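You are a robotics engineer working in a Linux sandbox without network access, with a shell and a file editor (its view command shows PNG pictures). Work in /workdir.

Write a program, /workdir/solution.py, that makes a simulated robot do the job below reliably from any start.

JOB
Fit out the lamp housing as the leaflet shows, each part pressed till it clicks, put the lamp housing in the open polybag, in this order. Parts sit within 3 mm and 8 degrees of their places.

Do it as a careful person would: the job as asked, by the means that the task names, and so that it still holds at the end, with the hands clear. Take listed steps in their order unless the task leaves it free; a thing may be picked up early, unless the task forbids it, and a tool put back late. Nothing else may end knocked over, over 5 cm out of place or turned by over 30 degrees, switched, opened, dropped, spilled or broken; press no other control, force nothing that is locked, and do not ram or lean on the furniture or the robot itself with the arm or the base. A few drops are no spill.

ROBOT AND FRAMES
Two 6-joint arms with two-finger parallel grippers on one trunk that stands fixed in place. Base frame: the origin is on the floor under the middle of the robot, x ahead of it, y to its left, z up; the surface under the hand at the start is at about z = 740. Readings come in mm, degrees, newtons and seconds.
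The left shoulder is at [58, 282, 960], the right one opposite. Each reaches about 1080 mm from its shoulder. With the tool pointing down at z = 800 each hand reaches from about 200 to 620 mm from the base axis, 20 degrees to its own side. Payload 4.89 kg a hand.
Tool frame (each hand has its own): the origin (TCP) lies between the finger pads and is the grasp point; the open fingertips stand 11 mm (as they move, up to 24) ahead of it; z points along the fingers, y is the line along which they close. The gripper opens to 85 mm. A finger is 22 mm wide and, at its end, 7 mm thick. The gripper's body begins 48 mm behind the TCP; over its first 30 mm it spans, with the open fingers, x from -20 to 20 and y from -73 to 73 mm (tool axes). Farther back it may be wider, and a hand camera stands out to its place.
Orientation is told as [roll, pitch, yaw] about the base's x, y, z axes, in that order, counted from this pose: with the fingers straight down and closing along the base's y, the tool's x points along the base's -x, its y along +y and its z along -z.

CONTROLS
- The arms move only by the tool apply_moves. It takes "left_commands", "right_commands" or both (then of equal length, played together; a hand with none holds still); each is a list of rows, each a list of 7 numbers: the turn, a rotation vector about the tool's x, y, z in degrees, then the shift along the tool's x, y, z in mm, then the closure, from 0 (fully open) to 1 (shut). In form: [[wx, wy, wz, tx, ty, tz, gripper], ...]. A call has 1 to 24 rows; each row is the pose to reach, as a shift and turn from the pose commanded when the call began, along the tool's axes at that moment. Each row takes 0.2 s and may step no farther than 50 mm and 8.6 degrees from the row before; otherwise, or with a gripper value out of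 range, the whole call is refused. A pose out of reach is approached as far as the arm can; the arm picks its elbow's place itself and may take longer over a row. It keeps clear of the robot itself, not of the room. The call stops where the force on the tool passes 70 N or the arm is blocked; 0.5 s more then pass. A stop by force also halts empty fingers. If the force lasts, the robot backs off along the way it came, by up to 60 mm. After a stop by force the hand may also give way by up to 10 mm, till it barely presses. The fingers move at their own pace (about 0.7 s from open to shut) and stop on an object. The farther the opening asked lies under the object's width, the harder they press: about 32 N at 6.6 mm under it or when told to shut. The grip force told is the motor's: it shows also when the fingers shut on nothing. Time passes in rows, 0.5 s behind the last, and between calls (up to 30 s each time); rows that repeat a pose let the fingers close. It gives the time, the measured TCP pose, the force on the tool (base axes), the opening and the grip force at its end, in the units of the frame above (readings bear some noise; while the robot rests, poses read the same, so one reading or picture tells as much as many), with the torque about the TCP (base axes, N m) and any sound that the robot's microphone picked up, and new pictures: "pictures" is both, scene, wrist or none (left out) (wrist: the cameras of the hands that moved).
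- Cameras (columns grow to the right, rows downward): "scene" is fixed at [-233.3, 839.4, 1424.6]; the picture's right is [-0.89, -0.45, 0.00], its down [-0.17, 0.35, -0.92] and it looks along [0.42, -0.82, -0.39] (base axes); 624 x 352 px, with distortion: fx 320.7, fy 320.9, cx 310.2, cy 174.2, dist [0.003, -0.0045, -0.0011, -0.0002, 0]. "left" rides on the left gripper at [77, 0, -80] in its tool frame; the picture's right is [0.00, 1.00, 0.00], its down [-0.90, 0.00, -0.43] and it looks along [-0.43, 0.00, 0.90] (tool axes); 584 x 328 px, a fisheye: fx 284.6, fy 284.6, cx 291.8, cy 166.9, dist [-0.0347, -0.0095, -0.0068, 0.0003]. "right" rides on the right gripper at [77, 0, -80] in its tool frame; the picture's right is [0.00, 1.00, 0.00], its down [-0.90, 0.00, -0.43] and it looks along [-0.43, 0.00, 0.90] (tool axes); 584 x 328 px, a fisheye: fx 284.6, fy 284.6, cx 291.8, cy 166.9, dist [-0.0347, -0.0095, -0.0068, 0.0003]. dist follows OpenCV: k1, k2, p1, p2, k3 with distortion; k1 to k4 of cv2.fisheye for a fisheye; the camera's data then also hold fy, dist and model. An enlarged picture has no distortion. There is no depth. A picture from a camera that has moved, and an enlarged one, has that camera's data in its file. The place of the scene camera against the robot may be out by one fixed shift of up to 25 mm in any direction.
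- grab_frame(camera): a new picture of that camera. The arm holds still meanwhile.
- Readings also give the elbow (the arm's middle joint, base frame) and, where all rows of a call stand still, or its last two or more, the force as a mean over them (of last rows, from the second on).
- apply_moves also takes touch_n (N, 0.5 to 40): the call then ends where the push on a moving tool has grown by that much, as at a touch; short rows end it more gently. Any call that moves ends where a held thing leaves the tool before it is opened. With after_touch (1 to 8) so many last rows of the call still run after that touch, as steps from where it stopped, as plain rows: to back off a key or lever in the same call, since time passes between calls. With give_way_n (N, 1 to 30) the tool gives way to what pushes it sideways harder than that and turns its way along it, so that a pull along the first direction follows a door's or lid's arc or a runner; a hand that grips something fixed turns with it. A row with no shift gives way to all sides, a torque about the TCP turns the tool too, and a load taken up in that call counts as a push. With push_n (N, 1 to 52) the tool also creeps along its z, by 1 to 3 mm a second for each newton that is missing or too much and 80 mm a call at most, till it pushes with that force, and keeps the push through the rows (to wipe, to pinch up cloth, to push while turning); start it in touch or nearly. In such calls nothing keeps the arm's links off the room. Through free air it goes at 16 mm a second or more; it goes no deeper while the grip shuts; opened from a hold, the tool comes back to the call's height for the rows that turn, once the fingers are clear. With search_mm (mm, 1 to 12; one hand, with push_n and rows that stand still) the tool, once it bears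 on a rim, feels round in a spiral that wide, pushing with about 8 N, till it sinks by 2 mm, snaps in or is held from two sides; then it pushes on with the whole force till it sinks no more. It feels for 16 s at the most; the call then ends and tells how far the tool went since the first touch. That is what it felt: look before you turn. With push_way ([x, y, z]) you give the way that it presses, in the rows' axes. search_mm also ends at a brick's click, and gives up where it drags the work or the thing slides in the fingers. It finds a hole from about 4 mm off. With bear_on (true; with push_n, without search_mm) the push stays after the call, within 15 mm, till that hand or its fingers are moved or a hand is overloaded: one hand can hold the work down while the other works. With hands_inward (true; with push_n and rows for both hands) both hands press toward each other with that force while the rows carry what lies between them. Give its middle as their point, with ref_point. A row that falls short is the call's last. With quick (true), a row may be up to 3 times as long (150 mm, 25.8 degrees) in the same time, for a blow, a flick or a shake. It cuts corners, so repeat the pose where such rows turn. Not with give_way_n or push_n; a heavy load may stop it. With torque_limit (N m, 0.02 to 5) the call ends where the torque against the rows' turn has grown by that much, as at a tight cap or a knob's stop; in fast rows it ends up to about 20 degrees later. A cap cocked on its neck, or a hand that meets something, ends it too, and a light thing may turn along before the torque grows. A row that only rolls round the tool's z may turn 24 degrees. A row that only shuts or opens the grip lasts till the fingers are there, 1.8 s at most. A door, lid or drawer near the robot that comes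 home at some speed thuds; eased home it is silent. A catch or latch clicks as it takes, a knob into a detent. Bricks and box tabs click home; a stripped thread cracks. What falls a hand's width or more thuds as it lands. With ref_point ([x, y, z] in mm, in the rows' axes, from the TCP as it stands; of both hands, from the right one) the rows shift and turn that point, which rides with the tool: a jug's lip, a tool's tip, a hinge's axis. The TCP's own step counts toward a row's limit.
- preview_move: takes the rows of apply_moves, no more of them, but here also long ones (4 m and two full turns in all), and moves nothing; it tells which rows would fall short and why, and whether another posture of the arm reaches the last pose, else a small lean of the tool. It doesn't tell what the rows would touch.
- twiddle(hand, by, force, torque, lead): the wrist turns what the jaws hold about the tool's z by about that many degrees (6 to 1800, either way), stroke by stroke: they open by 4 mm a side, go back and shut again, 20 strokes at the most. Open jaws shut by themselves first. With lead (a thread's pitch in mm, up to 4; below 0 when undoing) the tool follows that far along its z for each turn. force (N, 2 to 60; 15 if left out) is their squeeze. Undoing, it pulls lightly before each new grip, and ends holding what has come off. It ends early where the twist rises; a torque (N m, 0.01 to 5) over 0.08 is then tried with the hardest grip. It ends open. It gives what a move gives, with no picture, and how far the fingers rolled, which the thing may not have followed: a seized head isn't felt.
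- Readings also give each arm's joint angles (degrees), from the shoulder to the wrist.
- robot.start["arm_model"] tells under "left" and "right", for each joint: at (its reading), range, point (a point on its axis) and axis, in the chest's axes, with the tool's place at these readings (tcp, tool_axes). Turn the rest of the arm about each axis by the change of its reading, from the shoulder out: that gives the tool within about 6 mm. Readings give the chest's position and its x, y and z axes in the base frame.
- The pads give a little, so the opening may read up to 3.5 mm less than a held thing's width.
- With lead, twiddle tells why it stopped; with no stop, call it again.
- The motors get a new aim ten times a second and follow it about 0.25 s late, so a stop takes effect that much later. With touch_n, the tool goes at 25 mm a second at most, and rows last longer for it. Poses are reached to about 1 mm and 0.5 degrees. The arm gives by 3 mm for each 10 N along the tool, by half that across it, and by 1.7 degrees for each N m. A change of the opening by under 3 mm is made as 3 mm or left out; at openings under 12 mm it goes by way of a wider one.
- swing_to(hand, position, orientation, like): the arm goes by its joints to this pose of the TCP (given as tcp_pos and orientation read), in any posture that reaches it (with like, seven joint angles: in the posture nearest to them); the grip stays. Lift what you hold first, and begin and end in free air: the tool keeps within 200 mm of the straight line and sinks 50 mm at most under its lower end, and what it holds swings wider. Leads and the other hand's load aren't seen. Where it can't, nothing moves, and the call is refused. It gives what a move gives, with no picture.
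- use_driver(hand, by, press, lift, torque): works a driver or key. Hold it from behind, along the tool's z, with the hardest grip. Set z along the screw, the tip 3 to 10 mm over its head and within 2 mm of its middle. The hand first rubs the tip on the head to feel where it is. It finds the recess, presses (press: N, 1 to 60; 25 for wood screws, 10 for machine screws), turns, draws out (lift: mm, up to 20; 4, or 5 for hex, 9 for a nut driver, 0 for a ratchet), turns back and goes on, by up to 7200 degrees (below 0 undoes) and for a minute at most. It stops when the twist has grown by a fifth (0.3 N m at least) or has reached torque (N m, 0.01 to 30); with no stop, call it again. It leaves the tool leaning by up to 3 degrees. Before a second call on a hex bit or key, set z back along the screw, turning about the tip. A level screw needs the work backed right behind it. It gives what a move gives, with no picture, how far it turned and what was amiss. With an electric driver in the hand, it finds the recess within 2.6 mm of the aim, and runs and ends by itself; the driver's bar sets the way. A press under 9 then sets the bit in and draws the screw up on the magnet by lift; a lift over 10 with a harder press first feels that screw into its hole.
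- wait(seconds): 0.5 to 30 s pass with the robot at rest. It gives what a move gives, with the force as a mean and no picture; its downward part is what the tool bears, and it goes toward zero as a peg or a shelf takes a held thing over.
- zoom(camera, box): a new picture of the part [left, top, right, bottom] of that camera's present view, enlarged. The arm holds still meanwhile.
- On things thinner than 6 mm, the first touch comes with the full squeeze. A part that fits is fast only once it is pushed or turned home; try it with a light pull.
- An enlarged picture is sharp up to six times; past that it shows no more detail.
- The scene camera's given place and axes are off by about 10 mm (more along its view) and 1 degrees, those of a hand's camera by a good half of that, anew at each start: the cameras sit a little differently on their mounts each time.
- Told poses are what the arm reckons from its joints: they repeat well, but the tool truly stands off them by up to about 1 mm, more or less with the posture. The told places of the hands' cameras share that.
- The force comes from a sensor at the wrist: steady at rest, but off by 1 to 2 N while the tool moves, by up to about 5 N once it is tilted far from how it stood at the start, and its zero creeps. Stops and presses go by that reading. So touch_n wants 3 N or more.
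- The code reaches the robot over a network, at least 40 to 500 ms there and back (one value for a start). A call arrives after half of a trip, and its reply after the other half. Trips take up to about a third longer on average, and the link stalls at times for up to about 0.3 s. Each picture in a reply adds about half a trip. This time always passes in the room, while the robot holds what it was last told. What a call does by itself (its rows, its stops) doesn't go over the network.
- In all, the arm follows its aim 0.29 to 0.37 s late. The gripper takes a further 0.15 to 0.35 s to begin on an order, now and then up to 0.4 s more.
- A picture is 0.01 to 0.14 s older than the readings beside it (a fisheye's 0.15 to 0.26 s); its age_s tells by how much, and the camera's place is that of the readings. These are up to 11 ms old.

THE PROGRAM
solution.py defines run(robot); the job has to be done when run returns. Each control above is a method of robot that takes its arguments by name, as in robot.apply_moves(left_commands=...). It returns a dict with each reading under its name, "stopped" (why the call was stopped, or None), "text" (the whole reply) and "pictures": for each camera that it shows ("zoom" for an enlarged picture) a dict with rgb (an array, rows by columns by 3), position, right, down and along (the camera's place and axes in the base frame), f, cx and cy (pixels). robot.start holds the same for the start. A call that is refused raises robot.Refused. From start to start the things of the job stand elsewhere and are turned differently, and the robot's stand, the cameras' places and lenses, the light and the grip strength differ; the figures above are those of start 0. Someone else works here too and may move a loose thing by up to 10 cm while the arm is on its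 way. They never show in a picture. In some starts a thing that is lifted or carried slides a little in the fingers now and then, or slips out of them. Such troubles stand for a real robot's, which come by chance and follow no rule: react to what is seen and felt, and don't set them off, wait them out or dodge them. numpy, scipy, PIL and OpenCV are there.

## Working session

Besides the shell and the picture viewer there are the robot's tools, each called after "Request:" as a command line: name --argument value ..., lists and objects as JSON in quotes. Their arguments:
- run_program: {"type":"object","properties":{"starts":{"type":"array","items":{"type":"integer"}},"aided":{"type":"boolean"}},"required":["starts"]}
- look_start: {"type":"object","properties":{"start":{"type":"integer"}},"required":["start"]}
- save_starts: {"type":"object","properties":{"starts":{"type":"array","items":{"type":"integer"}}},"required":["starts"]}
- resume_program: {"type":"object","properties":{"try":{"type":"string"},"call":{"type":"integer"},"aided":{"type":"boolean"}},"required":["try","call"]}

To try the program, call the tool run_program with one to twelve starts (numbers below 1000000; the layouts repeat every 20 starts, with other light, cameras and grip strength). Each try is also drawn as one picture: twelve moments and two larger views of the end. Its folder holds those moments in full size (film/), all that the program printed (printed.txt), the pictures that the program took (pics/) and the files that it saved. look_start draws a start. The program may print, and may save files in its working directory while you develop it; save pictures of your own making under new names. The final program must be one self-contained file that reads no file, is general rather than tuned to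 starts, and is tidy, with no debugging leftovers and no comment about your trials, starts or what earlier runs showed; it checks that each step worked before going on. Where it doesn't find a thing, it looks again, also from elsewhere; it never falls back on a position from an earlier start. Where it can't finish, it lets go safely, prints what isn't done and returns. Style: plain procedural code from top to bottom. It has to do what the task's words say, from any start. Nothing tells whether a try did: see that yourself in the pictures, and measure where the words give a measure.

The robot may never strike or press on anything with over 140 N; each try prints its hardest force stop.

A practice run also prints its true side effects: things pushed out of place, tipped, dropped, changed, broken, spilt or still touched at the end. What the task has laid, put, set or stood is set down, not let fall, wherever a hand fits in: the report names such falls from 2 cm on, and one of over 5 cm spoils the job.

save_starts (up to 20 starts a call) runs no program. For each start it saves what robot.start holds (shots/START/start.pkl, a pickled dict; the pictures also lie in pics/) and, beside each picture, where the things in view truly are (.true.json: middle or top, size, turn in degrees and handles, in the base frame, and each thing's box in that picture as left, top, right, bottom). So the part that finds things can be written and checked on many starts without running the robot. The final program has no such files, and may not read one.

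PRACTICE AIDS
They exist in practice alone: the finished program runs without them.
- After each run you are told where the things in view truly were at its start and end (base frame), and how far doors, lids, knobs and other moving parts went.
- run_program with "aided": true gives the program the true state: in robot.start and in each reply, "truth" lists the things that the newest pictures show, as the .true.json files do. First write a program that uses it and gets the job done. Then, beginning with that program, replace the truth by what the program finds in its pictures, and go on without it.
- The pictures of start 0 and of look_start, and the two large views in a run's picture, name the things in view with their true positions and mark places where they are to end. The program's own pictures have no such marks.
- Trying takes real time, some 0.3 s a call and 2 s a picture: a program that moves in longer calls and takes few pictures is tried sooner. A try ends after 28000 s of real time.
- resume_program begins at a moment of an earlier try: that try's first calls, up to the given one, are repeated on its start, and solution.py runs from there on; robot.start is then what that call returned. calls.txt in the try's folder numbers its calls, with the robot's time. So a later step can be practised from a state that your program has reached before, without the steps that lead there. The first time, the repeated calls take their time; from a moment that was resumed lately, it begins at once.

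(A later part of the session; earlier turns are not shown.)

```bash
cd /workdir && cat src/d_see.py src/e_housing.py
```

```text
# ---------------------------------------------------------------- pictures

def picture_pose(picture):
    left, _, right = np.linalg.svd(np.c_[picture["right"], picture["down"], picture["along"]])
    pose = shift(picture["position"])
    pose[:3, :3] = left @ right
    return pose


def small_pose(numbers):
    pose = shift(numbers[:3])
    pose[:3, :3] = Rotation.from_rotvec(numbers[3:], degrees=True).as_matrix()
    return pose


def eye_of(view):
    """The camera's pose, corrected for how it really sits on its mount."""
    return view["told"] @ cameras[view["hand"]]["correction"] if view["hand"] else view["told"]


def project(view, points, eye=None):
    seen = apply(inv(eye_of(view) if eye is None else eye), points)
    return seen[..., :2] / np.maximum(seen[..., 2:], 1) * view["f"] + view["centre"]


def sample(image, pixels, outside=0):
    return cv2.remap(image, np.float32(pixels), None, cv2.INTER_LINEAR, borderValue=(outside,) * 3)


def silhouette(view, pieces, pose):
    mask = np.zeros(view["rgb"].shape[:2], np.uint8)
    for piece in pieces:
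        pixels = np.clip(project(view, apply(pose, piece)), -4000, 4000)
        cv2.fillConvexPoly(mask, cv2.convexHull(np.int32(pixels * 8)), 1, shift=3)
    return mask


def grown(mask, size):
    return cv2.dilate(np.uint8(mask), np.ones((size, size), np.uint8)) > 0


def shrunk(mask, size):
    return ~grown(~mask, size)


def photograph(robot, hand, target, radius):
    """An enlarged picture of what lies within the radius of the target."""
    camera = cameras[hand]
    ray = apply(inv(tool_pose(hand) @ camera["mount"] @ camera["correction"]), target)
    middle = camera["centre"] + camera["f"] * np.radians(angle_between(ray, UP)) * ray[:2] / (norm(ray[:2]) + 1e-9)
    half = np.clip(camera["f"] * np.arctan(radius / norm(ray)), 45, min(camera["size"]) / 2)
    middle = np.clip(middle, half, camera["size"] - half)
    picture = robot.zoom(camera=hand, box=[*map(float, middle - half), *map(float, middle + half)])["pictures"]["zoom"]
    in_front = finger_shape(readings[hand + "_opening"]) + ([loads[hand]] if hand in loads else [])
    return {"hand": hand, "rgb": picture["rgb"], "f": picture["f"], "centre": np.array([picture["cx"], picture["cy"]]),
            "told": picture_pose(picture), "in front": in_front, "tool": tool_pose(hand)}


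def in_sight(target, eye):
    """Whether no large thing stands between the eye and a place on the bench."""
    line = target + np.outer(range(12, 200, 6), unit(eye - target))
    others = [name for name in obstacles if name not in ("housing", "bag", "leaflet")]
    return (gap_to_obstacles(line, others) > np.minimum(9, norm(line - target, axis=1) / 8)).all()


def viewpoint(hand, target, distance, azimuth, elevation, unhidden):
    """The free tool pose from which the camera sees the target most nearly as wished, or None."""
    others = product(range(-160, 161, 20), (88, 80, 72, 64, 56, 48, 40), (1, 1.25, 1.5))
    wishes = [(azimuth, elevation, 1), *others]
    wishes.sort(key=lambda w: abs(w[0] - azimuth) + 2.5 * abs(w[1] - elevation) + 100 * w[2])
    facing = heading(wrist_of(hand, target, -UP)[1])
    for swing, slope, farther in wishes:
        stand = shift(target) @ turn(UP, facing + swing)
        eye = apply(stand @ turn(Y, slope), [-distance * farther, 0, 0])
        pose = stand @ turn(Y, 180 + slope - 64.5 - np.clip(slope - 64.5, 0, 12))
        pose[:3, 3] += eye - (pose @ cameras[hand]["mount"])[:3, 3]
        if (spare_reach(hand, pose) > 3 and (not unhidden or in_sight(target, eye))
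                and room(hand, pose, readings[hand + "_opening"]) > 22):
            return pose
    return None


def look(robot, hand, target, radius, distance, azimuth, elevation, unhidden=False):
    pose = viewpoint(hand, target, distance, azimuth, elevation, unhidden)
    if pose is None and unhidden:
        pose = viewpoint(hand, target, distance, azimuth, elevation, False)
    if pose is not None:
        go_to(robot, hand, pose)
    return photograph(robot, hand, target, radius)


def begin(robot):
    readings.update(robot.start)
    add_obstacle("table", [box((200, 1600), (-1000, 1000), (-50, 0))], shift(0, 0, TABLE))
    for hand in HANDS:
        picture = robot.start["pictures"][hand]
        jaws[hand] = 85
        cameras[hand] = {"mount": inv(tool_pose(hand)) @ picture_pose(picture), "correction": np.eye(4),
                         "f": picture["f"], "centre": np.array([picture["cx"], picture["cy"]]),
                         "size": np.array(picture["rgb"].shape[1::-1])}


# ---------------------------------------------------------------- finding flat patterns

def plane_points(half_x, half_y, step):
    return np.meshgrid(np.arange(-half_x, half_x + step / 2, step), np.arange(-half_y, half_y + step / 2, step),
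                       indexing="ij")


def flatten(view, image, pose, half_x, half_y, step):
    """The image as it would look painted on the xy plane of the pose."""
    x, y = plane_points(half_x, half_y, step)
    return sample(image, project(view, apply(pose, np.dstack([x, y, 0 * x]))))


def match(view, image, pattern, pose, reach, angles=(0,)):
    """Slides and turns a pattern on the xy plane of the pose. Returns the best likeness and its pose."""
    half_x, half_y, step, paint = pattern
    template = cv2.GaussianBlur(np.float32(paint(*plane_points(half_x, half_y, step))), (0, 0), 2)
    best = (-1, pose)
    for angle in angles:
        turned = pose @ turn(UP, angle)
        flat = flatten(view, image, turned, half_x + reach, half_y + reach, step)
        flat[::2] += 0.04  # a faint hatching, so that blank areas match nothing
        _, likeness, _, (column, row) = cv2.minMaxLoc(cv2.matchTemplate(flat, template, cv2.TM_CCOEFF_NORMED))
        if likeness > best[0]:
            best = (likeness, turned @ shift(row * step - reach, column * step - reach, 0))
    return best


def brightness(view):
    return np.log(np.float32(view["rgb"]).mean(2) + 20)


def fingers_in(view):
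    """The pixels that the fingers and their load hide."""
    return grown(silhouette(view, view["in front"], view["tool"]), 15)


# ---------------------------------------------------------------- the housing, and the cameras' true mounts

def paint_cross(x, y):
    return 1.0 - ((np.maximum(abs(x), abs(y)) < 1.7) & (np.minimum(abs(x), abs(y)) < 0.4))


def paint_deck(x, y):
    seats = (abs(x) < 18) & (abs(abs(y) - 66.8) < 4.5)
    return 1.0 - (seats | (np.hypot(x, y) < 5) | (np.hypot(x + 33, abs(y) - 34) < 1.5))


DISC = (116, 116, 2, lambda x, y: np.hypot(x, y) < 82)
DECK = (38, 74, 0.5, paint_deck)
SCREW = (4, 4, 0.1, lambda x, y: (np.hypot(x, y) < 2.7) * (0.4 + 0.6 * paint_cross(x, y)))
CROSS = (1.4, 1.4, 0.1, paint_cross)
BOSS = (2.8, 2.8, 0.1, lambda x, y: np.hypot(x, y) > 1.4)


def landmarks(view, housing, reach):
    """The screws and boss holes that the view shows, as (place on the housing, pixel)."""
    image, hidden, found = brightness(view), np.float32(fingers_in(view)), []
    for point in np.vstack([SCREWS, BOSSES]):
        is_screw = abs(point[1]) > 50
        likeness, pose = match(view, image, SCREW if is_screw else BOSS, housing @ shift(point), reach)
        if is_screw:
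            likeness, pose = match(view, image, CROSS, pose, 0.8)
        pixel = project(view, pose[:3, 3])
        if likeness > (0.55 if is_screw else 0.76) and sample(hidden, [[pixel]], 1)[0, 0] == 0:
            found.append((point, pixel))
    return found


def on_level(numbers, near):
    return near @ shift(numbers[0], numbers[1], 0) @ turn(UP, numbers[2])


def misses(view, marks, housing, eye=None):
    """How far the landmarks lie from where the housing's pose puts them, in mm."""
    points, pixels = (np.array(column) for column in zip(*marks))
    scale = norm(view["told"][:3, 3] - housing[:3, 3]) / view["f"]
    return (project(view, apply(housing, points), eye) - pixels) * scale


def landmarks_met(errors):
    return np.sum(norm(errors.reshape(-1, 2), axis=1) < 0.7)


def solve_mount(views, housing):
    """Fits the camera's mount and the housing's pose to the landmarks of all views. Returns whether they agree."""
    def errors(numbers):
        pose, correction = on_level(numbers, housing), small_pose(numbers[3:])
        return np.concatenate([misses(view, marks, pose, view["told"] @ correction).ravel() for view, marks in seen]
                              + [numbers[3:] / [50, 50, 50, 8, 8, 8]])

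    numbers, camera = np.zeros(9), cameras[views[0]["hand"]]
    poses = [match(view, brightness(view), DECK, housing, 14)[1] for view in views]
    for reach in (6, 3, 1.2, 1):
        seen = [(view, landmarks(view, pose, reach)) for view, pose in zip(views, poses)]
        seen = [(view, marks) for view, marks in seen if marks]
        fit = least_squares(errors, numbers, loss="cauchy", f_scale=reach / 4)
        numbers = fit.x
        camera["correction"], poses = small_pose(numbers[3:]), [on_level(numbers, housing)] * len(views)
    bosses = sum(abs(point[1]) < 50 for _, marks in seen for point, _ in marks)
    if landmarks_met(fit.fun[:-6]) < 15 or bosses < 4:
        camera["correction"] = np.eye(4)
        return False
    things["housing"] = poses[0]
    return True


def measure_housing(view, housing):
    """The housing's exact pose, near the one given, or None if the view shows too few landmarks there."""
    for reach in (6, 1.5):
        marks = landmarks(view, housing, reach)
        if len(marks) < 3:
            return None
        fit = least_squares(lambda numbers: misses(view, marks, on_level(numbers, housing)).ravel(), np.zeros(3),
                            loss="cauchy", f_scale=0.4)
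        housing = on_level(fit.x, housing)
    return housing if landmarks_met(fit.fun) >= 3 else None
```

```bash
cd /workdir && cat src/f_fit.py src/g_bench.py src/h_parts.py
```

```text
# ---------------------------------------------------------------- colours and outlines

def log_colours(view):
    colours = np.log(cv2.GaussianBlur(np.float32(view["rgb"]), (0, 0), 1) + 8)
    red, green, blue = colours.transpose(2, 0, 1)
    return np.dstack([blue - red, green - (red + blue) / 2, colours.mean(2)])


def tones(view):
    """How much cooler, greener and lighter than the bench top each pixel is."""
    if "tones" not in view:
        colours, hue = log_colours(view), cameras[view["hand"]]["bench hue"]
        wood = abs(colours[..., 0] - hue[0]) < 0.08
        view["tones"] = colours - np.float32([*hue, np.median(colours[wood if wood.mean() > 0.02 else ..., 2])])
    return view["tones"]


def ramp(values, low, high):
    return np.clip((values - low) / (high - low), 0, 1)


def looks_like(kind, colours):
    """From 0 to 1 for each pixel: whether it has a colour of this kind of thing."""
    cool, _, light = colours.transpose(2, 0, 1)
    if kind == "bag":
        return ramp(cool, 0.02, 0.14)
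    if kind == "rack":
        return ramp(cool, -0.02, -0.18) * ramp(cool, -0.6, -0.45)
    if kind == "block":
        return np.maximum(ramp(cool, -0.25, -0.5), np.maximum(ramp(cool, 0.08, 0.26), ramp(light, 0.4, 0.6)))
    if kind in ("driver", "leaflet"):
        return ramp(cool, 0.06, 0.26)
    if kind == "cover":
        return ramp(cool, 0.06, 0.24) * ramp(light, 0.6, 0.4)
    darker = cv2.morphologyEx(light.copy(), cv2.MORPH_BLACKHAT, np.ones((101, 101), np.uint8))
    warmly_lit = ramp(darker, 0.7, 1) * ramp(cool, -0.3, -0.2) * ramp(light, -0.2, -0.5)
    return np.maximum(ramp(cool, 0.06, 0.24) * ramp(light, 0.3, 0.1), warmly_lit)


def hidden_in(view, but=None):
    """The pixels where the fingers or the large things hide the bench."""
    hidden = fingers_in(view)
    for name, pieces in (("housing", HOUSING + NEST), ("leaflet", LEAFLET), ("bag", [1.1 * BAG[0]])):
        if name in things and name != but:
            hidden |= grown(silhouette(view, pieces, things[name]), 7)
    return hidden


def marked(view, kind):
    """The view with its likeness to a kind of thing; what is hidden is unknown."""
    return dict(view, like=np.float32(np.where(hidden_in(view, kind), np.nan, looks_like(kind, tones(view)))))


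def outline(view, pieces, pose, count=130):
    """Points of the thing that lie on its outline in the view, with the outward normals in the picture."""
    starts, ends = [], []
    for piece in pieces:
        points = apply(pose, piece)
        hull = cv2.convexHull(np.float32(project(view, points)), returnPoints=False).ravel()
        starts.append(points[hull])
        ends.append(points[np.roll(hull, -1)])
    starts, ends = np.vstack(starts), np.vstack(ends)
    edges = project(view, ends) - project(view, starts)
    lengths = norm(edges, axis=1) + 1e-9
    steps = np.linspace(0, lengths.sum(), int(count * len(pieces) ** 0.5), endpoint=False)
    edge = np.searchsorted(np.cumsum(lengths), steps)
    points = ends[edge] + (starts - ends)[edge] * ((np.cumsum(lengths)[edge] - steps) / lengths[edge])[:, None]
    normals = edges[edge, ::-1] * [1, -1] / lengths[edge, None]
    outer = sample(silhouette(view, pieces, pose), [project(view, points) + 2 * normals])[0] == 0
    return points[outer], normals[outer]


def fit_outline(views, pieces, pose, reaches, free=np.eye(6)):
    """Moves the pose till the outline lies on the edges seen; each row of free is a shift and turn it may make."""
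    size = norm(np.ptp(np.vstack(pieces), axis=0)) / 3
    for reach in reaches:
        slopes, gaps, weights = [], [], []
        offsets, middle = np.linspace(-1.5, 1.5, 31) * reach, pose[:3, 3]
        for view in views:
            points, normals = outline(view, pieces, pose)
            pixels, scale = project(view, points), view["f"] / norm(middle - view["told"][:3, 3])
            lines = sample(view["like"], pixels[:, None] + normals[:, None] * offsets[:, None] * scale, np.nan)
            drop = np.nan_to_num(sum(lines[:, 5 - k:26 - k] - lines[:, 5 + k:26 + k] for k in range(1, 6))) / 5
            drop = np.maximum(drop, 0) * np.exp(-0.7 * (offsets[5:26] / reach) ** 2)
            peak = np.where(drop > 0.7 * drop.max(1, keepdims=True), drop, 0)
            nudges = [*np.eye(3), *(np.cross(axis, points - middle) / size for axis in np.eye(3))]
            slopes.append(np.stack([((project(view, points + nudge / 10) - pixels) * normals).sum(1) * 10 / scale
                                    for nudge in nudges], 1))
            gaps.append(peak @ offsets[5:26] / (peak.sum(1) + 1e-9))
            weights.append(drop.max(1))
        slopes, gaps, weights = np.vstack(slopes) @ free.T, np.concatenate(gaps), np.concatenate(weights)
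        step = np.zeros(len(free))
        for _ in range(3):
            weighted = slopes.T * weights / (1 + ((gaps - slopes @ step) / (0.4 * reach)) ** 2)
            step = np.linalg.solve(weighted @ slopes + 0.5 * np.eye(len(free)), weighted @ gaps)
        step = step @ free
        pose = shift(middle) @ small_pose(np.r_[step[:3], np.degrees(step[3:] / size)]) @ shift(-middle) @ pose
    return pose


def agreement(views, pieces, pose):
    """The overlap of the thing's silhouette with what is seen in and just around it, from 0 to 1."""
    both = either = 0
    for view in views:
        mask = silhouette(view, pieces, pose)
        rim = int(8 * view["f"] / norm(pose[:3, 3] - view["told"][:3, 3]))
        seen = (view["like"] > 0.5) & grown(mask, rim)
        both += (seen & (mask > 0)).sum()
        either += ((seen | (mask > 0)) & ~np.isnan(view["like"])).sum()
    return both / max(either, 1)


# ---------------------------------------------------------------- the map of the bench

MAP_HALF = np.array([400, 620])
SLIDING = np.eye(6)[[0, 1, 5]]
RACK_TOP = (46, 108, 1, lambda x, y: ((abs(x) < 32) & (abs(y) < 75)) - 1.5 * ((abs(x - 2.5) < 11) & (abs(abs(y) - 86) < 11)))
BAG_RIM = (140, 140, 2, lambda x, y: np.maximum(abs(x), abs(y)) < 115)
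LEAFLET_EDGE = (36, 250, 2, lambda x, y: (x > 0) & (abs(y) < 210))


def map_view(image):
    """An image of the map's size as a view from far above, one pixel to the millimetre."""
    eye = frame(bench["middle"][:3, 3] + 1e6 * UP, X, -UP)
    return {"hand": None, "rgb": image, "told": eye, "f": 1e6, "centre": MAP_HALF[::-1]}


def map_points():
    x, y = plane_points(*MAP_HALF, 1)
    return apply(bench["middle"], np.dstack([x, y, 0 * x]))


def inland(point):
    """How far a point lies inside the edges of the bench."""
    row, column = np.clip(np.int32(point[:2] - bench["middle"][:2, 3] + MAP_HALF), 0, 2 * MAP_HALF)
    return bench["inland"][row, column]


def draw_map(views):
    """Paints the views into the map: each place from its steepest view, and newer views over older ones."""
    points = map_points()
    bench["quality"] *= 0.5
    for view in views:
        pixels, rays = project(view, points), view["told"][:3, 3] - points
        quality = (sample(np.float32(hidden_in(view)), pixels, 1) == 0) * (rays[..., 2] / norm(rays, axis=2)) ** 3
        better = quality > bench["quality"]
        bench["tones"][better], bench["quality"][better] = sample(tones(view), pixels)[better], quality[better]


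def new_map(views):
    shape = tuple(2 * MAP_HALF + 1)
    bench.update(middle=shift(things["housing"][:2, 3] + (60, 100), TABLE + 7),
                 tones=np.zeros((*shape, 3), np.float32), quality=np.zeros(shape, np.float32))
    draw_map(views)


def find_leaflet(views):
    cool, _, light = bench["tones"].transpose(2, 0, 1)
    paper = np.float32(ramp(cool, 0.1, 0.25) * ramp(light, 0.1, 0.4))
    guess = shift(things["housing"][:2, 3] + (200, 60), TABLE)
    likeness, pose = match(map_view(paper), paper, LEAFLET_EDGE, guess, 160, range(-30, 31, 3))
    return likeness, fit_outline([marked(view, "leaflet") for view in views], LEAFLET, pose, (12, 8, 5, 3), SLIDING)


def find_bag(views):
    view = marked(views[0], "bag")
    guess = shift(view["told"][:2, 3], TABLE + 110)
    likeness, pose = match(view, np.nan_to_num(view["like"]), BAG_RIM, guess, 130, range(-45, 45, 5))
    return likeness, fit_outline([view], BAG, shift(0, 0, -110) @ pose, (10, 6, 4), SLIDING)


def find_rack(views):
    warm = np.clip(-bench["tones"][..., 0], -0.3, 0.25)
    likeness, pose = match(map_view(warm), warm, RACK_TOP, shift(things["housing"][:2, 3] + (0, 200), TABLE), 260,
                           range(-90, 90, 6))
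    return likeness, fit_outline([marked(view, "rack") for view in views], BOARD, pose, (5, 3, 2, 2), SLIDING)


def misfits(sides, colours):
    """For each kind of part, how much a patch with these sides and colours differs from it."""
    orange, light = np.mean(colours[:, 0] < -0.33), np.median(colours[:, 2])
    result = {}
    for kind, usual_light in (("clip", -0.4), ("grommet", -0.6), ("block", 0.4), ("cover", 0), ("driver", 0.8)):
        faces = [np.sort(np.delete(SIZES[kind], axis)) for axis in range(3)]
        shape = min(norm(np.log(np.sort(sides) + 4) - np.log(face + 7)) for face in faces if face[1] > 15)
        result[kind] = shape + 0.5 * abs(light - usual_light) + ((orange > 0.1) != (kind == "block"))
    return result


def read_map():
    """Lists the loose parts that the map shows, takes them as obstacles, and notes where the bench is bare."""
    colours, known = bench["tones"], bench["quality"] > 0
    cool, green, light = colours.transpose(2, 0, 1)
    wood = shrunk(known & (abs(cool) < 0.12) & (cv2.blur(green, (5, 5)) < 0.035), 7)
    _, labels, stats, _ = cv2.connectedComponentsWithStats(np.uint8(wood))
    bare = np.uint8(np.isin(labels, 1 + np.flatnonzero(stats[1:, cv2.CC_STAT_AREA] > 20000)))
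    bench["space"] = cv2.distanceTransform(bare, cv2.DIST_L2, 3)
    top = cv2.fillConvexPoly(0 * bare, cv2.convexHull(cv2.findNonZero(bare)), 1) > 0
    bench["inland"] = cv2.distanceTransform(np.uint8(top), cv2.DIST_L2, 3)
    tabs = grown(silhouette(map_view(bare), STEEL_TABS, things["rack"]), 11)
    loose = np.where(tabs, grown(shrunk(light < -0.15, 3), 3), True) & ((cool > 0.14) | (cool < -0.45)) & top & known
    outlines = cv2.findContours(np.uint8(shrunk(grown(loose, 4), 4)), cv2.RETR_EXTERNAL, cv2.CHAIN_APPROX_SIMPLE)[0]
    for name in [name for name in obstacles if name.startswith("part")]:
        del obstacles[name]
    bench["parts"] = []
    for line in outlines:
        ground = np.float32(line[:, 0, ::-1] - MAP_HALF + bench["middle"][:2, 3])
        middle, sides, _ = cv2.minAreaRect(ground)
        if cv2.contourArea(line) > 45 and min(sides) > 3 and max(sides) < 130:
            inside = cv2.drawContours(0 * bare, [line], 0, 1, -1) > 0
            on_rack = (abs(apply(inv(things["rack"]), [*middle, TABLE])[:2]) < (34, 77)).all()
            floor = TABLE + 8 * on_rack
            part = {"name": f"part {len(bench['parts'])}", "middle": np.array([*middle, floor + 7]), "floor": floor,
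                    "line": line, "misfits": misfits(sides, colours[inside]),
                    "crowded": max(sides) > 75 or gap_to_obstacles(np.c_[ground, np.full(len(ground), TABLE + 4)], ["table"]).min() < 6}
            height = 23 if cv2.contourArea(line) > 900 else 18
            add_obstacle(part["name"], [np.array([(x, y, z) for x, y in ground for z in (TABLE, floor + height)])], np.eye(4))
            bench["parts"].append(part)


def wipe_from_map(part):
    patch = grown(cv2.drawContours(np.zeros_like(bench["quality"], np.uint8), [part["line"]], 0, 1, -1), 9)
    bench["tones"][patch] = 0
    read_map()


# ---------------------------------------------------------------- the exact pose of a loose part

def top_of(pose):
    """The axis of a part that points up most nearly, in its own frame."""
    axis = np.argmax(abs(pose[2, :3]))
    return np.sign(pose[2, axis]) * np.eye(3)[axis]


def levelled(pose, top=None):
    """The pose, turned by the least that points this axis of the part up; by default the one most nearly up."""
    top = pose[:3, :3] @ (top_of(pose) if top is None else top)
    upright = turn(np.cross(top, UP) + 1e-12, angle_between(top, UP))
    return shift(pose[:3, 3]) @ upright @ shift(-pose[:3, 3]) @ pose


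def resting(kind, pose):
    """The nearest pose in which the part can rest on level ground."""
    tops = [top_of(pose)]
    if kind == "clip" and tops[0] @ UP == -1:
        tops = [unit((0.05, 0, -1)), unit((-0.19, 0, -1))]
    if kind == "grommet":
        tops = [apply(turn(Y, tilt), UP) for tilt in GROMMET_TILTS]
    return levelled(pose, max(tops, key=lambda top: top @ pose[2, :3]))


def set_on(floor, kind, pose):
    return shift(0, 0, floor - apply(pose, np.vstack(SHAPES[kind]))[:, 2].min()) @ pose


def ways_to_lie(kind):
    if kind == "clip":
        return [turn(UP, swing) @ turn(X, roll) for roll in (90, 270, 0, 180) for swing in range(0, 360, 30)]
    if kind == "grommet":
        return [turn(UP, swing) @ turn(Y, -tilt) for tilt in GROMMET_TILTS
                for swing in (range(0, 360, 40) if tilt % 180 else (0,))]
    return [turn(UP, swing) @ rest for rest in (np.eye(4), turn(X, 90), turn(Y, 90)) for swing in range(0, 180, 30)]


def top_face(kind, view, pose):
    """The tones on the top face of a box at this pose, without its rounded border."""
    length, width, height = SIZES[kind]
    return flatten(view, tones(view), pose @ shift(0, 0, height / 2), length / 2 - 1.5, width / 2 - 1.5, 0.5)


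def pattern_on(kind, face):
    """Over 1 if the face shows the driver's blue stripe, the block's light strips or the cover's hollow."""
    cool, _, light = face.transpose(2, 0, 1)
    if kind == "driver":
        return np.ptp(cool.mean(0)) / 0.35
    if kind == "block":
        return np.ptp(np.percentile(cool[4:-4, 4:-4], (15, 85))) / 0.4
    return np.ptp(np.percentile(light[3:-3, 3:-3], (3, 97))) / 0.45


def right_way_round(kind, views, pose):
    """Tells apart the poses of a box that have one outline, by what the best seen of its broad faces shows."""
    view, pose = max(product(views, (pose, pose @ turn(X, 180))),
                     key=lambda pair: unit(pair[0]["told"][:3, 3] - pose[:3, 3]) @ pair[1][:3, 2])
    face = top_face(kind, view, pose)
    if (pattern_on(kind, face) > 1) == (kind == "cover"):
        return pose @ turn(X, 180)
    stripe_behind = kind == "driver" and np.argmax(face[..., 0].mean(0)) > face.shape[1] / 2
    return pose @ turn(UP, 180 * stripe_behind)


def settled_fit(kind, views, part, guess):
    """The exact fit near the guess as (merit, agreement, pose); one that rests on the floor has more merit."""
    pieces = SHAPES[kind]
    loose = fit_outline(views, pieces, guess, (3, 2, 2, 1, 1, 0.7, 0.7))
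    if kind == "grommet":
        loose = loose @ turn(UP, heading(loose[2, :3]))
    rest = fit_outline(views, pieces, set_on(part["floor"], kind, resting(kind, loose)), (2, 1, 0.7, 0.7), SLIDING)
    sunk = (set_on(TABLE, kind, loose) - loose)[2, 3] > 2
    fits = [(0.03 if part["crowded"] else 0.1, rest)] + [(0, loose)] * (not sunk)
    scores = [agreement(views, pieces, pose) for _, pose in fits]
    return max(((score + bonus, score, pose) for score, (bonus, pose) in zip(scores, fits)), key=lambda fit: fit[0])


def find_pose(kind, views, part):
    """The pose of the part that best explains the views, and how well it does."""
    pieces, free = SHAPES[kind], np.eye(6) if kind == "clip" else SLIDING
    guesses = [set_on(part["floor"], kind, shift(part["middle"]) @ lie) for lie in ways_to_lie(kind)]
    guesses = [fit_outline(views, pieces, guess, (7, 6, 5, 4, 2), free) for guess in guesses]
    guesses.sort(key=lambda guess: -agreement(views, pieces, guess))
    _, score, pose = max((settled_fit(kind, views, part, guess) for guess in guesses[:6]), key=lambda fit: fit[0])
    return score, pose if kind in ("clip", "grommet") else right_way_round(kind, views, pose)
```

```bash
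cd /workdir && cat src/i_plan.py src/j_search.py
```

```text
# ---------------------------------------------------------------- planning the next move of a part

HOVER = 40


def grip(kind, top, closing, lean, slide, low):
    """The tool's pose in the frame of a part that lies with the given side up.

    The wrist leans about the closing axis, the middle of the fingertips is slid toward the side that the wrist
    leans to, and their lowest corner stays low mm over the part's bottom.
    """
    z = -apply(turn(closing, lean), top)
    height = low + 11 * abs(np.sin(np.radians(lean))) - SIZES[kind] @ abs(top) / 2
    tips = slide * np.cross(closing, top) + height * top
    return frame(tips - tip_depth(SIZES[kind] @ abs(closing)) * z, closing, z)


def fitting_holds(kind):
    """Grips that leave the part's lower side free to enter its seat."""
    if kind == "clip":
        return [{"cost": 0, "grip": grip(kind, UP, Y, -23.5, 6.9, 1)}]
    low = {"grommet": 8.5, "block": 7}.get(kind, 8)
    return [{"cost": abs(lean) / 6, "grip": grip(kind, UP, X, lean, -lean / 6, low - abs(lean) / 12)}
            for lean in (0, -12, 12)]


def rolling_holds(kind, top):
    """Grips to roll the part toward upright: it is let go when tipped, and settles by itself from there."""
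    holds = []
    end_over = Y if kind == "clip" else X
    for axis in [end_over, -end_over] if top @ UP else [np.cross(UP, top)]:
        height, across = SIZES[kind] @ abs(top), SIZES[kind] @ abs(np.cross(axis, top))
        if kind != "clip":
            inset = min(height, across, 22) - 9.5
            ways = [(-42, inset - across / 2, height - inset - 7.4, 85, 90)]
        elif top @ UP:
            ways = [(lean, 0, low, 108, 180) for low in (1, 2.2) for lean in (-61, -45, -53)]
        else:
            ways = [(lean, slide, low, roll, 90) for low in (1, 2.2)
                    for lean, slide, roll in ((0, -4.9, 50), (-10, -4.7, 54), (10, -5, 48))]
        holds += [{"cost": 4 + rank / 3, "grip": grip(kind, top, axis, lean, slide, low),
                   "tipped": turn(axis, roll), "settled": turn(axis, full)}
                  for rank, (lean, slide, low, roll, full) in enumerate(ways)]
    return holds


def carrying_holds(kind, top):
    """Grips to move the part as it lies to where there is more room."""
    holds = []
    for closing in np.eye(3)[top == 0]:
        across, lowest = SIZES[kind] @ abs(np.cross(closing, top)), max(1, SIZES[kind] @ abs(top) - 15)
        stances = [(lean, low) for lean in (0, -25, 25) for low in (lowest, lowest + 2.5)]
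        for (lean, low), slide in product(stances + [(lean, 1) for lean in (-45, 45, -60, 60)], range(-24, 25, 6)):
            if abs(slide) < across / 2 + 3:
                holds.append({"cost": 12 + (lean / 25) ** 2 + abs(slide) / 8 + abs(low - lowest) / 2 + 20 / across,
                              "grip": grip(kind, top, closing, lean, slide - np.clip(lean / 4, -7, 7), low),
                              "tipped": np.eye(4), "settled": np.eye(4)})
    return holds


def ways_to_hold(kind, pose, carrying=True):
    """All holds on a part at this pose, each with the camera on either side, the cheapest first."""
    top = top_of(pose)
    if top @ UP < 1:
        holds = rolling_holds(kind, top)
    else:
        holds = fitting_holds(kind) if angle_between(pose[2, :3], UP) < 7 else []
    if carrying:
        holds += carrying_holds(kind, top)
    ways = []
    twists = range(0, 360, 20) if kind == "grommet" and top @ UP else (0,)
    for hold, twist, spin, (margin, extra) in product(holds, twists, (0, 180), ((5, 0), (2.5, 2))):
        width = SIZES[kind] @ abs(hold["grip"][:3, 1])
        ways.append(dict(hold, kind=kind, pose=pose @ turn(UP, twist), grip=hold["grip"] @ turn(UP, spin),
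                         width=width, opening=width + 2 * margin, cost=hold["cost"] + extra))
    return sorted(ways, key=lambda way: way["cost"])


def strain(hand, way, pose, ignore=()):
    """How awkward it is to hold the part this way at this pose; infinite if it cannot be done."""
    tool = pose @ way["grip"]
    reach = min(spare_reach(hand, tool), spare_reach(hand, shift(0, 0, HOVER) @ tool))
    if reach < 4 or any(room(hand, tool, way[width], ignore) < 0.3 for width in ("opening", "width")):
        return np.inf
    return max(0, 4 - room(hand, shift(0, 0, 4) @ tool, way["opening"], ignore)) + max(0, 25 - reach) / 10


def best_seat(hand, way, seats):
    """The strain of the easiest of the seats for a part held this way, its number, and the part's place in it."""
    twists = (0,) if way["kind"] in ("clip", "driver") else (0, 180)
    places = [(number, seat @ turn(UP, twist)) for number, seat in seats.items() for twist in twists]
    return min(((strain(hand, way, things["housing"] @ place, ["housing"]), number, place) for number, place in places),
               key=lambda entry: entry[0])


def free_spots():
    """Bare places on the bench as (cost, point), the best first."""
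    points, space = map_points()[::25, ::25].reshape(-1, 3), bench["space"][::25, ::25].ravel()
    costs = np.maximum(0, 55 - space) / 8 + norm(points - things["housing"][:3, 3], axis=1) / 200
    costs += np.maximum(0, 160 - bench["inland"][::25, ::25].ravel()) / 40 + np.maximum(0, points[:, 0] - 700) / 100
    costs += 100 * (space < 30)
    spots = []
    for index in np.argsort(costs)[:np.sum(costs < 100)]:
        if all(norm(points[index] - point) > 40 for _, point in spots):
            spots.append((costs[index], points[index]))
    return spots[:24]


def next_step(kind, pose, seats):
    """The cost of the next step from this pose without carrying the part again, and the hand for it."""
    best = (np.inf, None)
    for way, hand in product(ways_to_hold(kind, pose, carrying=False), HANDS):
        if way["cost"] < best[0]:
            cost = way["cost"] + strain(hand, way, way["pose"])
            if cost < best[0] and "tipped" not in way:
                cost += best_seat(hand, way, seats)[0]
            best = min(best, (cost, hand), key=lambda entry: entry[0])
    return best


def best_spot(hand, way, seats):
    """Where to set down a part held this way: the cost, the part's pose then, and the hand to take it next."""
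    kind, lying = way["kind"], shift(-way["pose"][:3, 3]) @ levelled(way["pose"])
    least = 0 if top_of(lying @ way["settled"]) @ UP == 1 else 4
    best = (np.inf, None, hand)
    for (cost, point), swing in product(free_spots(), range(0, 360, 30)):
        if cost + least + 0.5 >= best[0]:
            break
        place = shift(point) @ turn(UP, swing) @ lying
        goal = set_on(TABLE, kind, place @ way["tipped"])
        cost += strain(hand, way, shift(0, 0, 2) @ goal)
        if cost + least < best[0]:
            onward, next_hand = next_step(kind, set_on(TABLE, kind, place @ way["settled"]), seats)
            best = min(best, (cost + min(onward, 20), goal, next_hand or hand), key=lambda entry: entry[0])
    return best


def plan_move(kind, part, pose, seats, seen_by, whim):
    """The best way to take the part, with its hand and its seat or spot, or None. Whim varies the choice."""
    chance = np.random.default_rng(whim)
    ways = [dict(way, hand=hand, cost=way["cost"] + 2 * (hand != seen_by) + whim * chance.random())
            for way, hand in product(ways_to_hold(kind, pose), HANDS)]
    feasible = []
    for way in sorted(ways, key=lambda way: way["cost"]):
        if len(feasible) > 3 and way["cost"] >= sorted(found["cost"] for found in feasible)[3]:
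            break
        way["cost"] += strain(way["hand"], way, way["pose"], [part["name"]])
        if way["cost"] < np.inf and "tipped" not in way:
            cost, way["number"], way["seat"] = best_seat(way["hand"], way, seats)
            way["cost"] += cost
        if way["cost"] < np.inf:
            feasible.append(way)
    for way in sorted(feasible, key=lambda way: way["cost"]):
        if "seat" not in way:
            _, way["goal"], way["next hand"] = best_spot(way["hand"], way, seats)
        if "seat" in way or way["goal"] is not None:
            return way
    return None


# ---------------------------------------------------------------- looking around

# Where each hand looks to map the bench: the offset from the housing, the distance and the elevation.
TILES = [("right", 0, -290, 430, 88), ("right", 120, -30, 430, 72), ("right", -120, -30, 430, 80),
         ("left", -90, 150, 400, 80), ("left", 120, 150, 400, 72), ("left", 120, 400, 400, 72), ("left", -90, 400, 400, 80)]
# The distance, azimuth and elevation of the views of the housing that show how a camera sits on its mount.
MOUNT_VIEWS = [(250, 0, 64), (180, 75, 60), (180, -75, 60), (180, 0, 46), (200, 20, 85)]


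def find_housing(robot):
    """Finds the housing roughly, as the one large white disc on the bench."""
    for hand, x, y in (("right", 660, 0), ("left", 660, 120), ("right", 600, -200), ("left", 600, 300)):
        view = look(robot, hand, np.array([x, y, TABLE]), 1000, 480, 0, 76)
        cool, _, light = log_colours(view).transpose(2, 0, 1)
        white = light + 1.5 * cool
        white = np.where(fingers_in(view), 0, white - np.median(white))
        likeness, pose = match(view, white, DISC, shift(x, y, TABLE + 50), 260)
        if likeness > 0.7:
            things["housing"] = shift(pose[:2, 3], TABLE + HOUSING_HEIGHT)
            add_obstacle("housing", HOUSING + NEST, things["housing"])
            return True
    return False


def photograph_bench(robot, swing=0):
    return [look(robot, hand, np.array([*(things["housing"][:2, 3] + (x, y)), TABLE]), 240, distance, swing, elevation)
            for hand, x, y, distance, elevation in TILES]


def photograph_under_housing(robot):
    places = apply(things["housing"], box((-72, 72), (0,), (7 - HOUSING_HEIGHT,)))
    return [look(robot, nearest_hand(place), place, 110, 220, 0, 56, True) for place in places]


def map_bench(views):
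    """Draws the map and finds the leaflet, the bag and the rack. Returns whether all three were seen."""
    for hand in HANDS:
        colours = np.vstack([log_colours(view)[::4, ::4].reshape(-1, 3) for view in views if view["hand"] == hand])
        cameras[hand]["bench hue"] = np.median(colours[colours[:, 0] < np.percentile(colours[:, 0], 55), :2], axis=0)
    for name, pieces, find in (("leaflet", LEAFLET, find_leaflet), ("bag", BAG, find_bag), ("rack", RACK, find_rack)):
        things.pop(name, None)
        new_map(views)
        likeness, pose = find(views)
        if likeness < 0.55:
            return False
        things[name] = pose
        add_obstacle(name, pieces, pose)
    read_map()
    return True


def calibrate(robot, hand):
    """Learns the camera's true mount and the housing's exact pose. Returns whether that worked."""
    for swing in (0, 15, -15):
        views = [look(robot, hand, things["housing"][:3, 3], 85, distance, azimuth + swing, elevation)
                 for distance, azimuth, elevation in MOUNT_VIEWS]
        pose = match(views[0], brightness(views[0]), DECK, things["housing"], 20, range(0, 360, 3))[1]
        if solve_mount(views, pose) or solve_mount(views, pose @ turn(UP, 180)):
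            add_obstacle("housing", HOUSING + NEST, things["housing"])
            return True
    return False


def survey(robot):
    """Finds everything on the bench. Returns whether that worked."""
    add_obstacle("unseen", [box((500, 1600), (-700, 800), (0, 265))], shift(0, 0, TABLE))
    if not find_housing(robot):
        return False
    add_obstacle("unseen", [box((100, 900), (-700, 800), (0, 265))], shift(things["housing"][:2, 3], TABLE))
    for swing in (0, 20, -20):
        views = photograph_bench(robot, swing)
        if map_bench(views):
            del obstacles["unseen"]
            return all(calibrate(robot, hand) for hand in HANDS) and map_bench(views)
    return False


def nearest_hand(point):
    return min(HANDS, key=lambda hand: norm(point - arm_base(hand)))


def likeliest_part(kind, search):
    """The entry of the map that is most likely a part of this kind, or None."""
    def misfit(part):
        doubts = sum(norm(part["middle"] - place) < 20 for place in search["doubts"])
        away = 0 if search["near"] is None else min(0.5, norm(part["middle"] - search["near"]) / 300)
        return 2 * part["misfits"][kind] - min(part["misfits"].values()) + 0.5 * doubts + away

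    part = min(bench["parts"], key=misfit, default=None)
    return part if part and misfit(part) < 1.3 + 0.6 * search["surveys"] else None


def find_part(robot, kind, search):
    """Looks for a part of this kind: first from above, then closely. Returns its entry in the map and its pose."""
    if search["near"] is None:
        part = likeliest_part(kind, search)
        if part is None:
            search["surveys"] += 1
            draw_map(photograph_bench(robot, 20 * (search["surveys"] % 3 - 1)) + photograph_under_housing(robot))
            read_map()
            return None, None
        search.update(near=part["middle"], hand=nearest_hand(part["middle"]))
    hand = search["hand"]
    draw_map([look(robot, hand, search["near"], 170, 300, 0, 86)])
    read_map()
    part = likeliest_part(kind, search)
    if part is None or norm(part["middle"] - search["near"]) > 130:
        search["near"] = None
        return None, None
    swing = 30 * (len(search["doubts"]) % 3)
    views = [marked(look(robot, hand, part["middle"], 55, 180, azimuth + swing, elevation, True), kind)
             for azimuth, elevation in ((0, 86), (-55, 56), (55, 56))]
    score, pose = find_pose(kind, views, part)
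    if score < (0.7 if kind == "clip" else 0.82):
        search["doubts"].append(part["middle"])
        return None, None
    search["near"] = part["middle"]
    return part, pose


def still_there(robot, hand, kind, pose):
    view = marked(photograph(robot, hand, pose[:3, 3], 55), kind)
    likeness = view["like"][silhouette(view, SHAPES[kind], pose) > 0]
    return np.sum(likeness < 0.3) <= 0.3 * np.sum(likeness >= 0)


def look_at_housing(robot, hand):
    """Measures the housing's pose anew, as it can slide on its nest. Returns whether that worked."""
    pose = measure_housing(photograph(robot, hand, things["housing"][:3, 3], 100), things["housing"])
    for azimuth in (0, 40, -40):
        if pose is None:
            view = look(robot, hand, things["housing"][:3, 3], 100, 230, azimuth, 68)
            pose = measure_housing(view, match(view, brightness(view), DECK, things["housing"], 30, range(-21, 22, 3))[1])
    if pose is not None:
        things["housing"] = pose
    return pose is not None
```

```bash
cd /workdir && cat src/k_hands.py src/l_job.py
```

```text
# ---------------------------------------------------------------- taking, setting down and pressing home

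def holds(hand, width):
    return abs(readings[hand + "_opening"] - width) < 4 and readings[hand + "_opening"] > 1.5


def let_go(robot, hand, opening):
    set_jaws(robot, hand, opening)
    loads.pop(hand, None)
    rise(robot, hand, HOVER)


def side_step(way):
    """The level step that brings the fingers and the part out from under the housing's flange; mostly none."""
    tool, middle = way["pose"] @ way["grip"], things["housing"][:3, 3]
    outward = unit(np.cross(tool[:3, 1], UP))
    outward *= 1 if outward @ (tool[:3, 3] - middle) > 0 else -1
    points = np.vstack([apply(tool, gripper_points(round(way["opening"]))),
                        apply(way["pose"], np.vstack(SHAPES[way["kind"]]))])
    points = points[points[:, 2] < TABLE + 32] - middle
    free = [step for step in range(0, 60, 4) if (norm((points + step * outward)[:, :2], axis=1) > 89).all()]
    return shift(min(free, default=60) * outward)


def take(robot, way):
    """Grips the part and lifts it. Returns whether it is held; the way's grip is then the one really made."""
    hand, kind, goal = way["hand"], way["kind"], way["pose"] @ way["grip"]
    set_jaws(robot, hand, way["opening"])
    aside = side_step(way)
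    if go_to(robot, hand, shift(0, 0, HOVER) @ aside @ goal) or not still_there(robot, hand, kind, way["pose"]):
        return False
    if not lower(robot, hand, aside @ goal, 14, 3):
        lower(robot, hand, goal, 0)
    missed = (inv(goal) @ tool_pose(hand))[:3, 3]
    if norm(missed) < 2.8:
        set_jaws(robot, hand, 0)
    if jaws[hand] == 0 and holds(hand, way["width"]):
        way["grip"] = way["grip"] @ shift(missed[0], 0, missed[2])
        loads[hand] = apply(inv(way["grip"]), np.vstack(SHAPES[kind]))
    else:
        set_jaws(robot, hand, way["opening"])
    clear = shift(0, 0, max(3, height_over(hand, goal))) @ aside @ goal
    move(robot, hand, clear, shift(0, 0, HOVER) @ clear, stride=12)
    return hand in loads


def set_down(robot, way, pose):
    """Lowers the held part at this pose until it or a finger touches the bench, and lets go."""
    hand, goal = way["hand"], pose @ way["grip"]
    if holds(hand, way["width"]):
        go_to(robot, hand, shift(0, 0, HOVER) @ goal)
    if holds(hand, way["width"]):
        lower(robot, hand, goal, 12, -8)
    let_go(robot, hand, way["opening"] + 4)


def push_of(hand):
    return readings[hand + "_wrist_force"][2]


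def clicked():
    return clicks[-1:] == [True]


def feel_seat(robot, way, offset):
    """Sinks toward the seat, aiming this far off, until the part meets something.

    Returns how high over the seat that is, and the force read before.
    """
    hand, top = way["hand"], 23 if way["kind"] == "cover" else 15
    goal = things["housing"] @ shift(offset, 0) @ way["seat"] @ way["grip"]
    move(robot, hand, shift(0, 0, top) @ goal, stride=12, rest=3)
    unloaded = push_of(hand)
    for height in range(top - 2, -4, -2):
        move(robot, hand, shift(0, 0, height) @ goal, rest=2)
        if push_of(hand) - unloaded > 3 or clicked():
            break
    return height_over(hand, goal), unloaded


def press(robot, hand, unloaded, depth):
    """Presses straight down by this depth at most, a little harder each time, until the part clicks; then eases off."""
    down, start = tool_pose(hand)[:3, :3].T @ -UP, tool_pose(hand)
    for _ in range(20):
        if clicked() or push_of(hand) - unloaded > 34 or height_over(hand, start) < -depth:
            break
        play(robot, hand, [shift(1.5 * down)] * 2)
    play(robot, hand, [shift(-max(0, push_of(hand) - unloaded) / 3.6 * down)] * 2)


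def press_home(robot, way):
    """Carries the held part to its seat and presses it in. Returns whether it clicked; if not, it is lifted again."""
    hand, contacts = way["hand"], {}
    go_to(robot, hand, shift(0, 0, 55) @ things["housing"] @ way["seat"] @ way["grip"] @ shift(-40, 0, 0))
    if not holds(hand, way["width"]) or not look_at_housing(robot, hand):
        return False
    go_to(robot, hand, shift(0, 0, HOVER) @ things["housing"] @ way["seat"] @ way["grip"])
    clicks.clear()
    # A high contact means the rim, or a part that has slid in the fingers: feel around, then take the lowest.
    for offset in ((0, 0), (1, 0), (-1, 0), (0, 1), (0, -1), None):
        height, unloaded = feel_seat(robot, way, offset or min(contacts, key=contacts.get))
        contacts[offset] = height
        if not holds(hand, way["width"]):
            break
        if clicked() or height < (3.2 if offset else 9):
            press(robot, hand, unloaded, height + 3.5)
            break
    if clicked():
        let_go(robot, hand, way["width"] + 9)
    else:
        rise(robot, hand, 50)
    return clicked()


# ---------------------------------------------------------------- the job

OVER_RIM = 202  # the height of the TCP over the table at which the housing clears the bag's rim


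def fit_part(robot, kind, seats):
    """Fits a part of this kind into one of the free seats and strikes that seat off. Returns whether it is in."""
    search, failures = {"near": None, "hand": None, "doubts": [], "surveys": 0}, 0
    for _ in range(24):
        part, pose = find_part(robot, kind, search)
        if part is None:
            continue
        way = plan_move(kind, part, pose, seats, search["hand"], failures)
        if way is None:
            search["doubts"].append(part["middle"])
            continue
        if way["hand"] != search["hand"]:
            search["hand"] = way["hand"]
            continue
        if not take(robot, way):
            failures += 1
            continue
        wipe_from_map(part)
        if "seat" in way:
            if press_home(robot, way):
                del seats[way["number"]]
                return True
            failures += 1
            way.update(tipped=np.eye(4), settled=np.eye(4))
            _, way["goal"], way["next hand"] = best_spot(way["hand"], way, seats)
        set_down(robot, way, way["pose"] if way["goal"] is None else way["goal"])
        search.update(near=np.array([*tool_pose(way["hand"])[:2, 3], TABLE]), hand=way["next hand"])
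    return False


def carry_housing(robot, hand, place):
    """Lifts the housing by its tab and sets it down at this pose. Returns whether it was let go there."""
    start, goal = things["housing"] @ TAB_GRIP, place @ TAB_GRIP
    set_jaws(robot, hand, 16)
    go_to(robot, hand, shift(0, 0, HOVER) @ start)
    lower(robot, hand, start, 20, 0)
    if height_over(hand, start) < 3:
        set_jaws(robot, hand, 0)
    arrived = False
    for end in (goal, start):
        if not arrived and not jaws[hand] and holds(hand, 2.5):
            rise(robot, hand, 10)
            move(robot, hand, raised(tool_pose(hand), OVER_RIM), raised(end, OVER_RIM), stride=18, rest=2)
            lower(robot, hand, end, 30, -8)
            arrived = holds(hand, 2.5) and height_over(hand, end) < 10
    set_jaws(robot, hand, 16)
    move(robot, hand, raised(tool_pose(hand), OVER_RIM + 20), stride=20)
    return arrived


def in_bag():
    x, y, z = apply(inv(things["bag"]), things["housing"][:3, 3])
    return max(abs(x), abs(y)) < 40 and z < HOUSING_HEIGHT - 10


def bag_housing(robot):
    """Puts the housing in the bag. Returns whether it is seen to stand there."""
    hand = nearest_hand(things["bag"][:3, 3])
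    for attempt in range(4):
        likeness, pose = find_bag([look(robot, hand, things["bag"][:3, 3], 240, 430, 20 * attempt, 88)])
        if likeness < 0.55:
            continue
        things["bag"] = pose
        add_obstacle("bag", BAG, pose)
        go_to(robot, hand, shift(0, 0, 60) @ things["housing"] @ TAB_GRIP)
        if not look_at_housing(robot, hand):
            continue
        place = shift(pose[:2, 3], TABLE + 42)
        if carry_housing(robot, hand, place):
            things["housing"] = place
            if look_at_housing(robot, hand) and in_bag():
                return True
    return False


def run(robot):
    begin(robot)
    steps = ["clip", "clip", "grommet", "block", "cover", "driver"]
    seats = {kind: dict(enumerate(places)) for kind, places in SEATS.items()}
    if survey(robot):
        while steps and fit_part(robot, steps[0], seats[steps[0]]):
            steps.pop(0)
    if steps:
        print("Not done: fitting the " + ", ".join(steps) + ", and bagging the housing.")
    elif not bag_housing(robot):
        print("Not done: bagging the housing.")
    for hand in HANDS:
        park(robot, hand)
```

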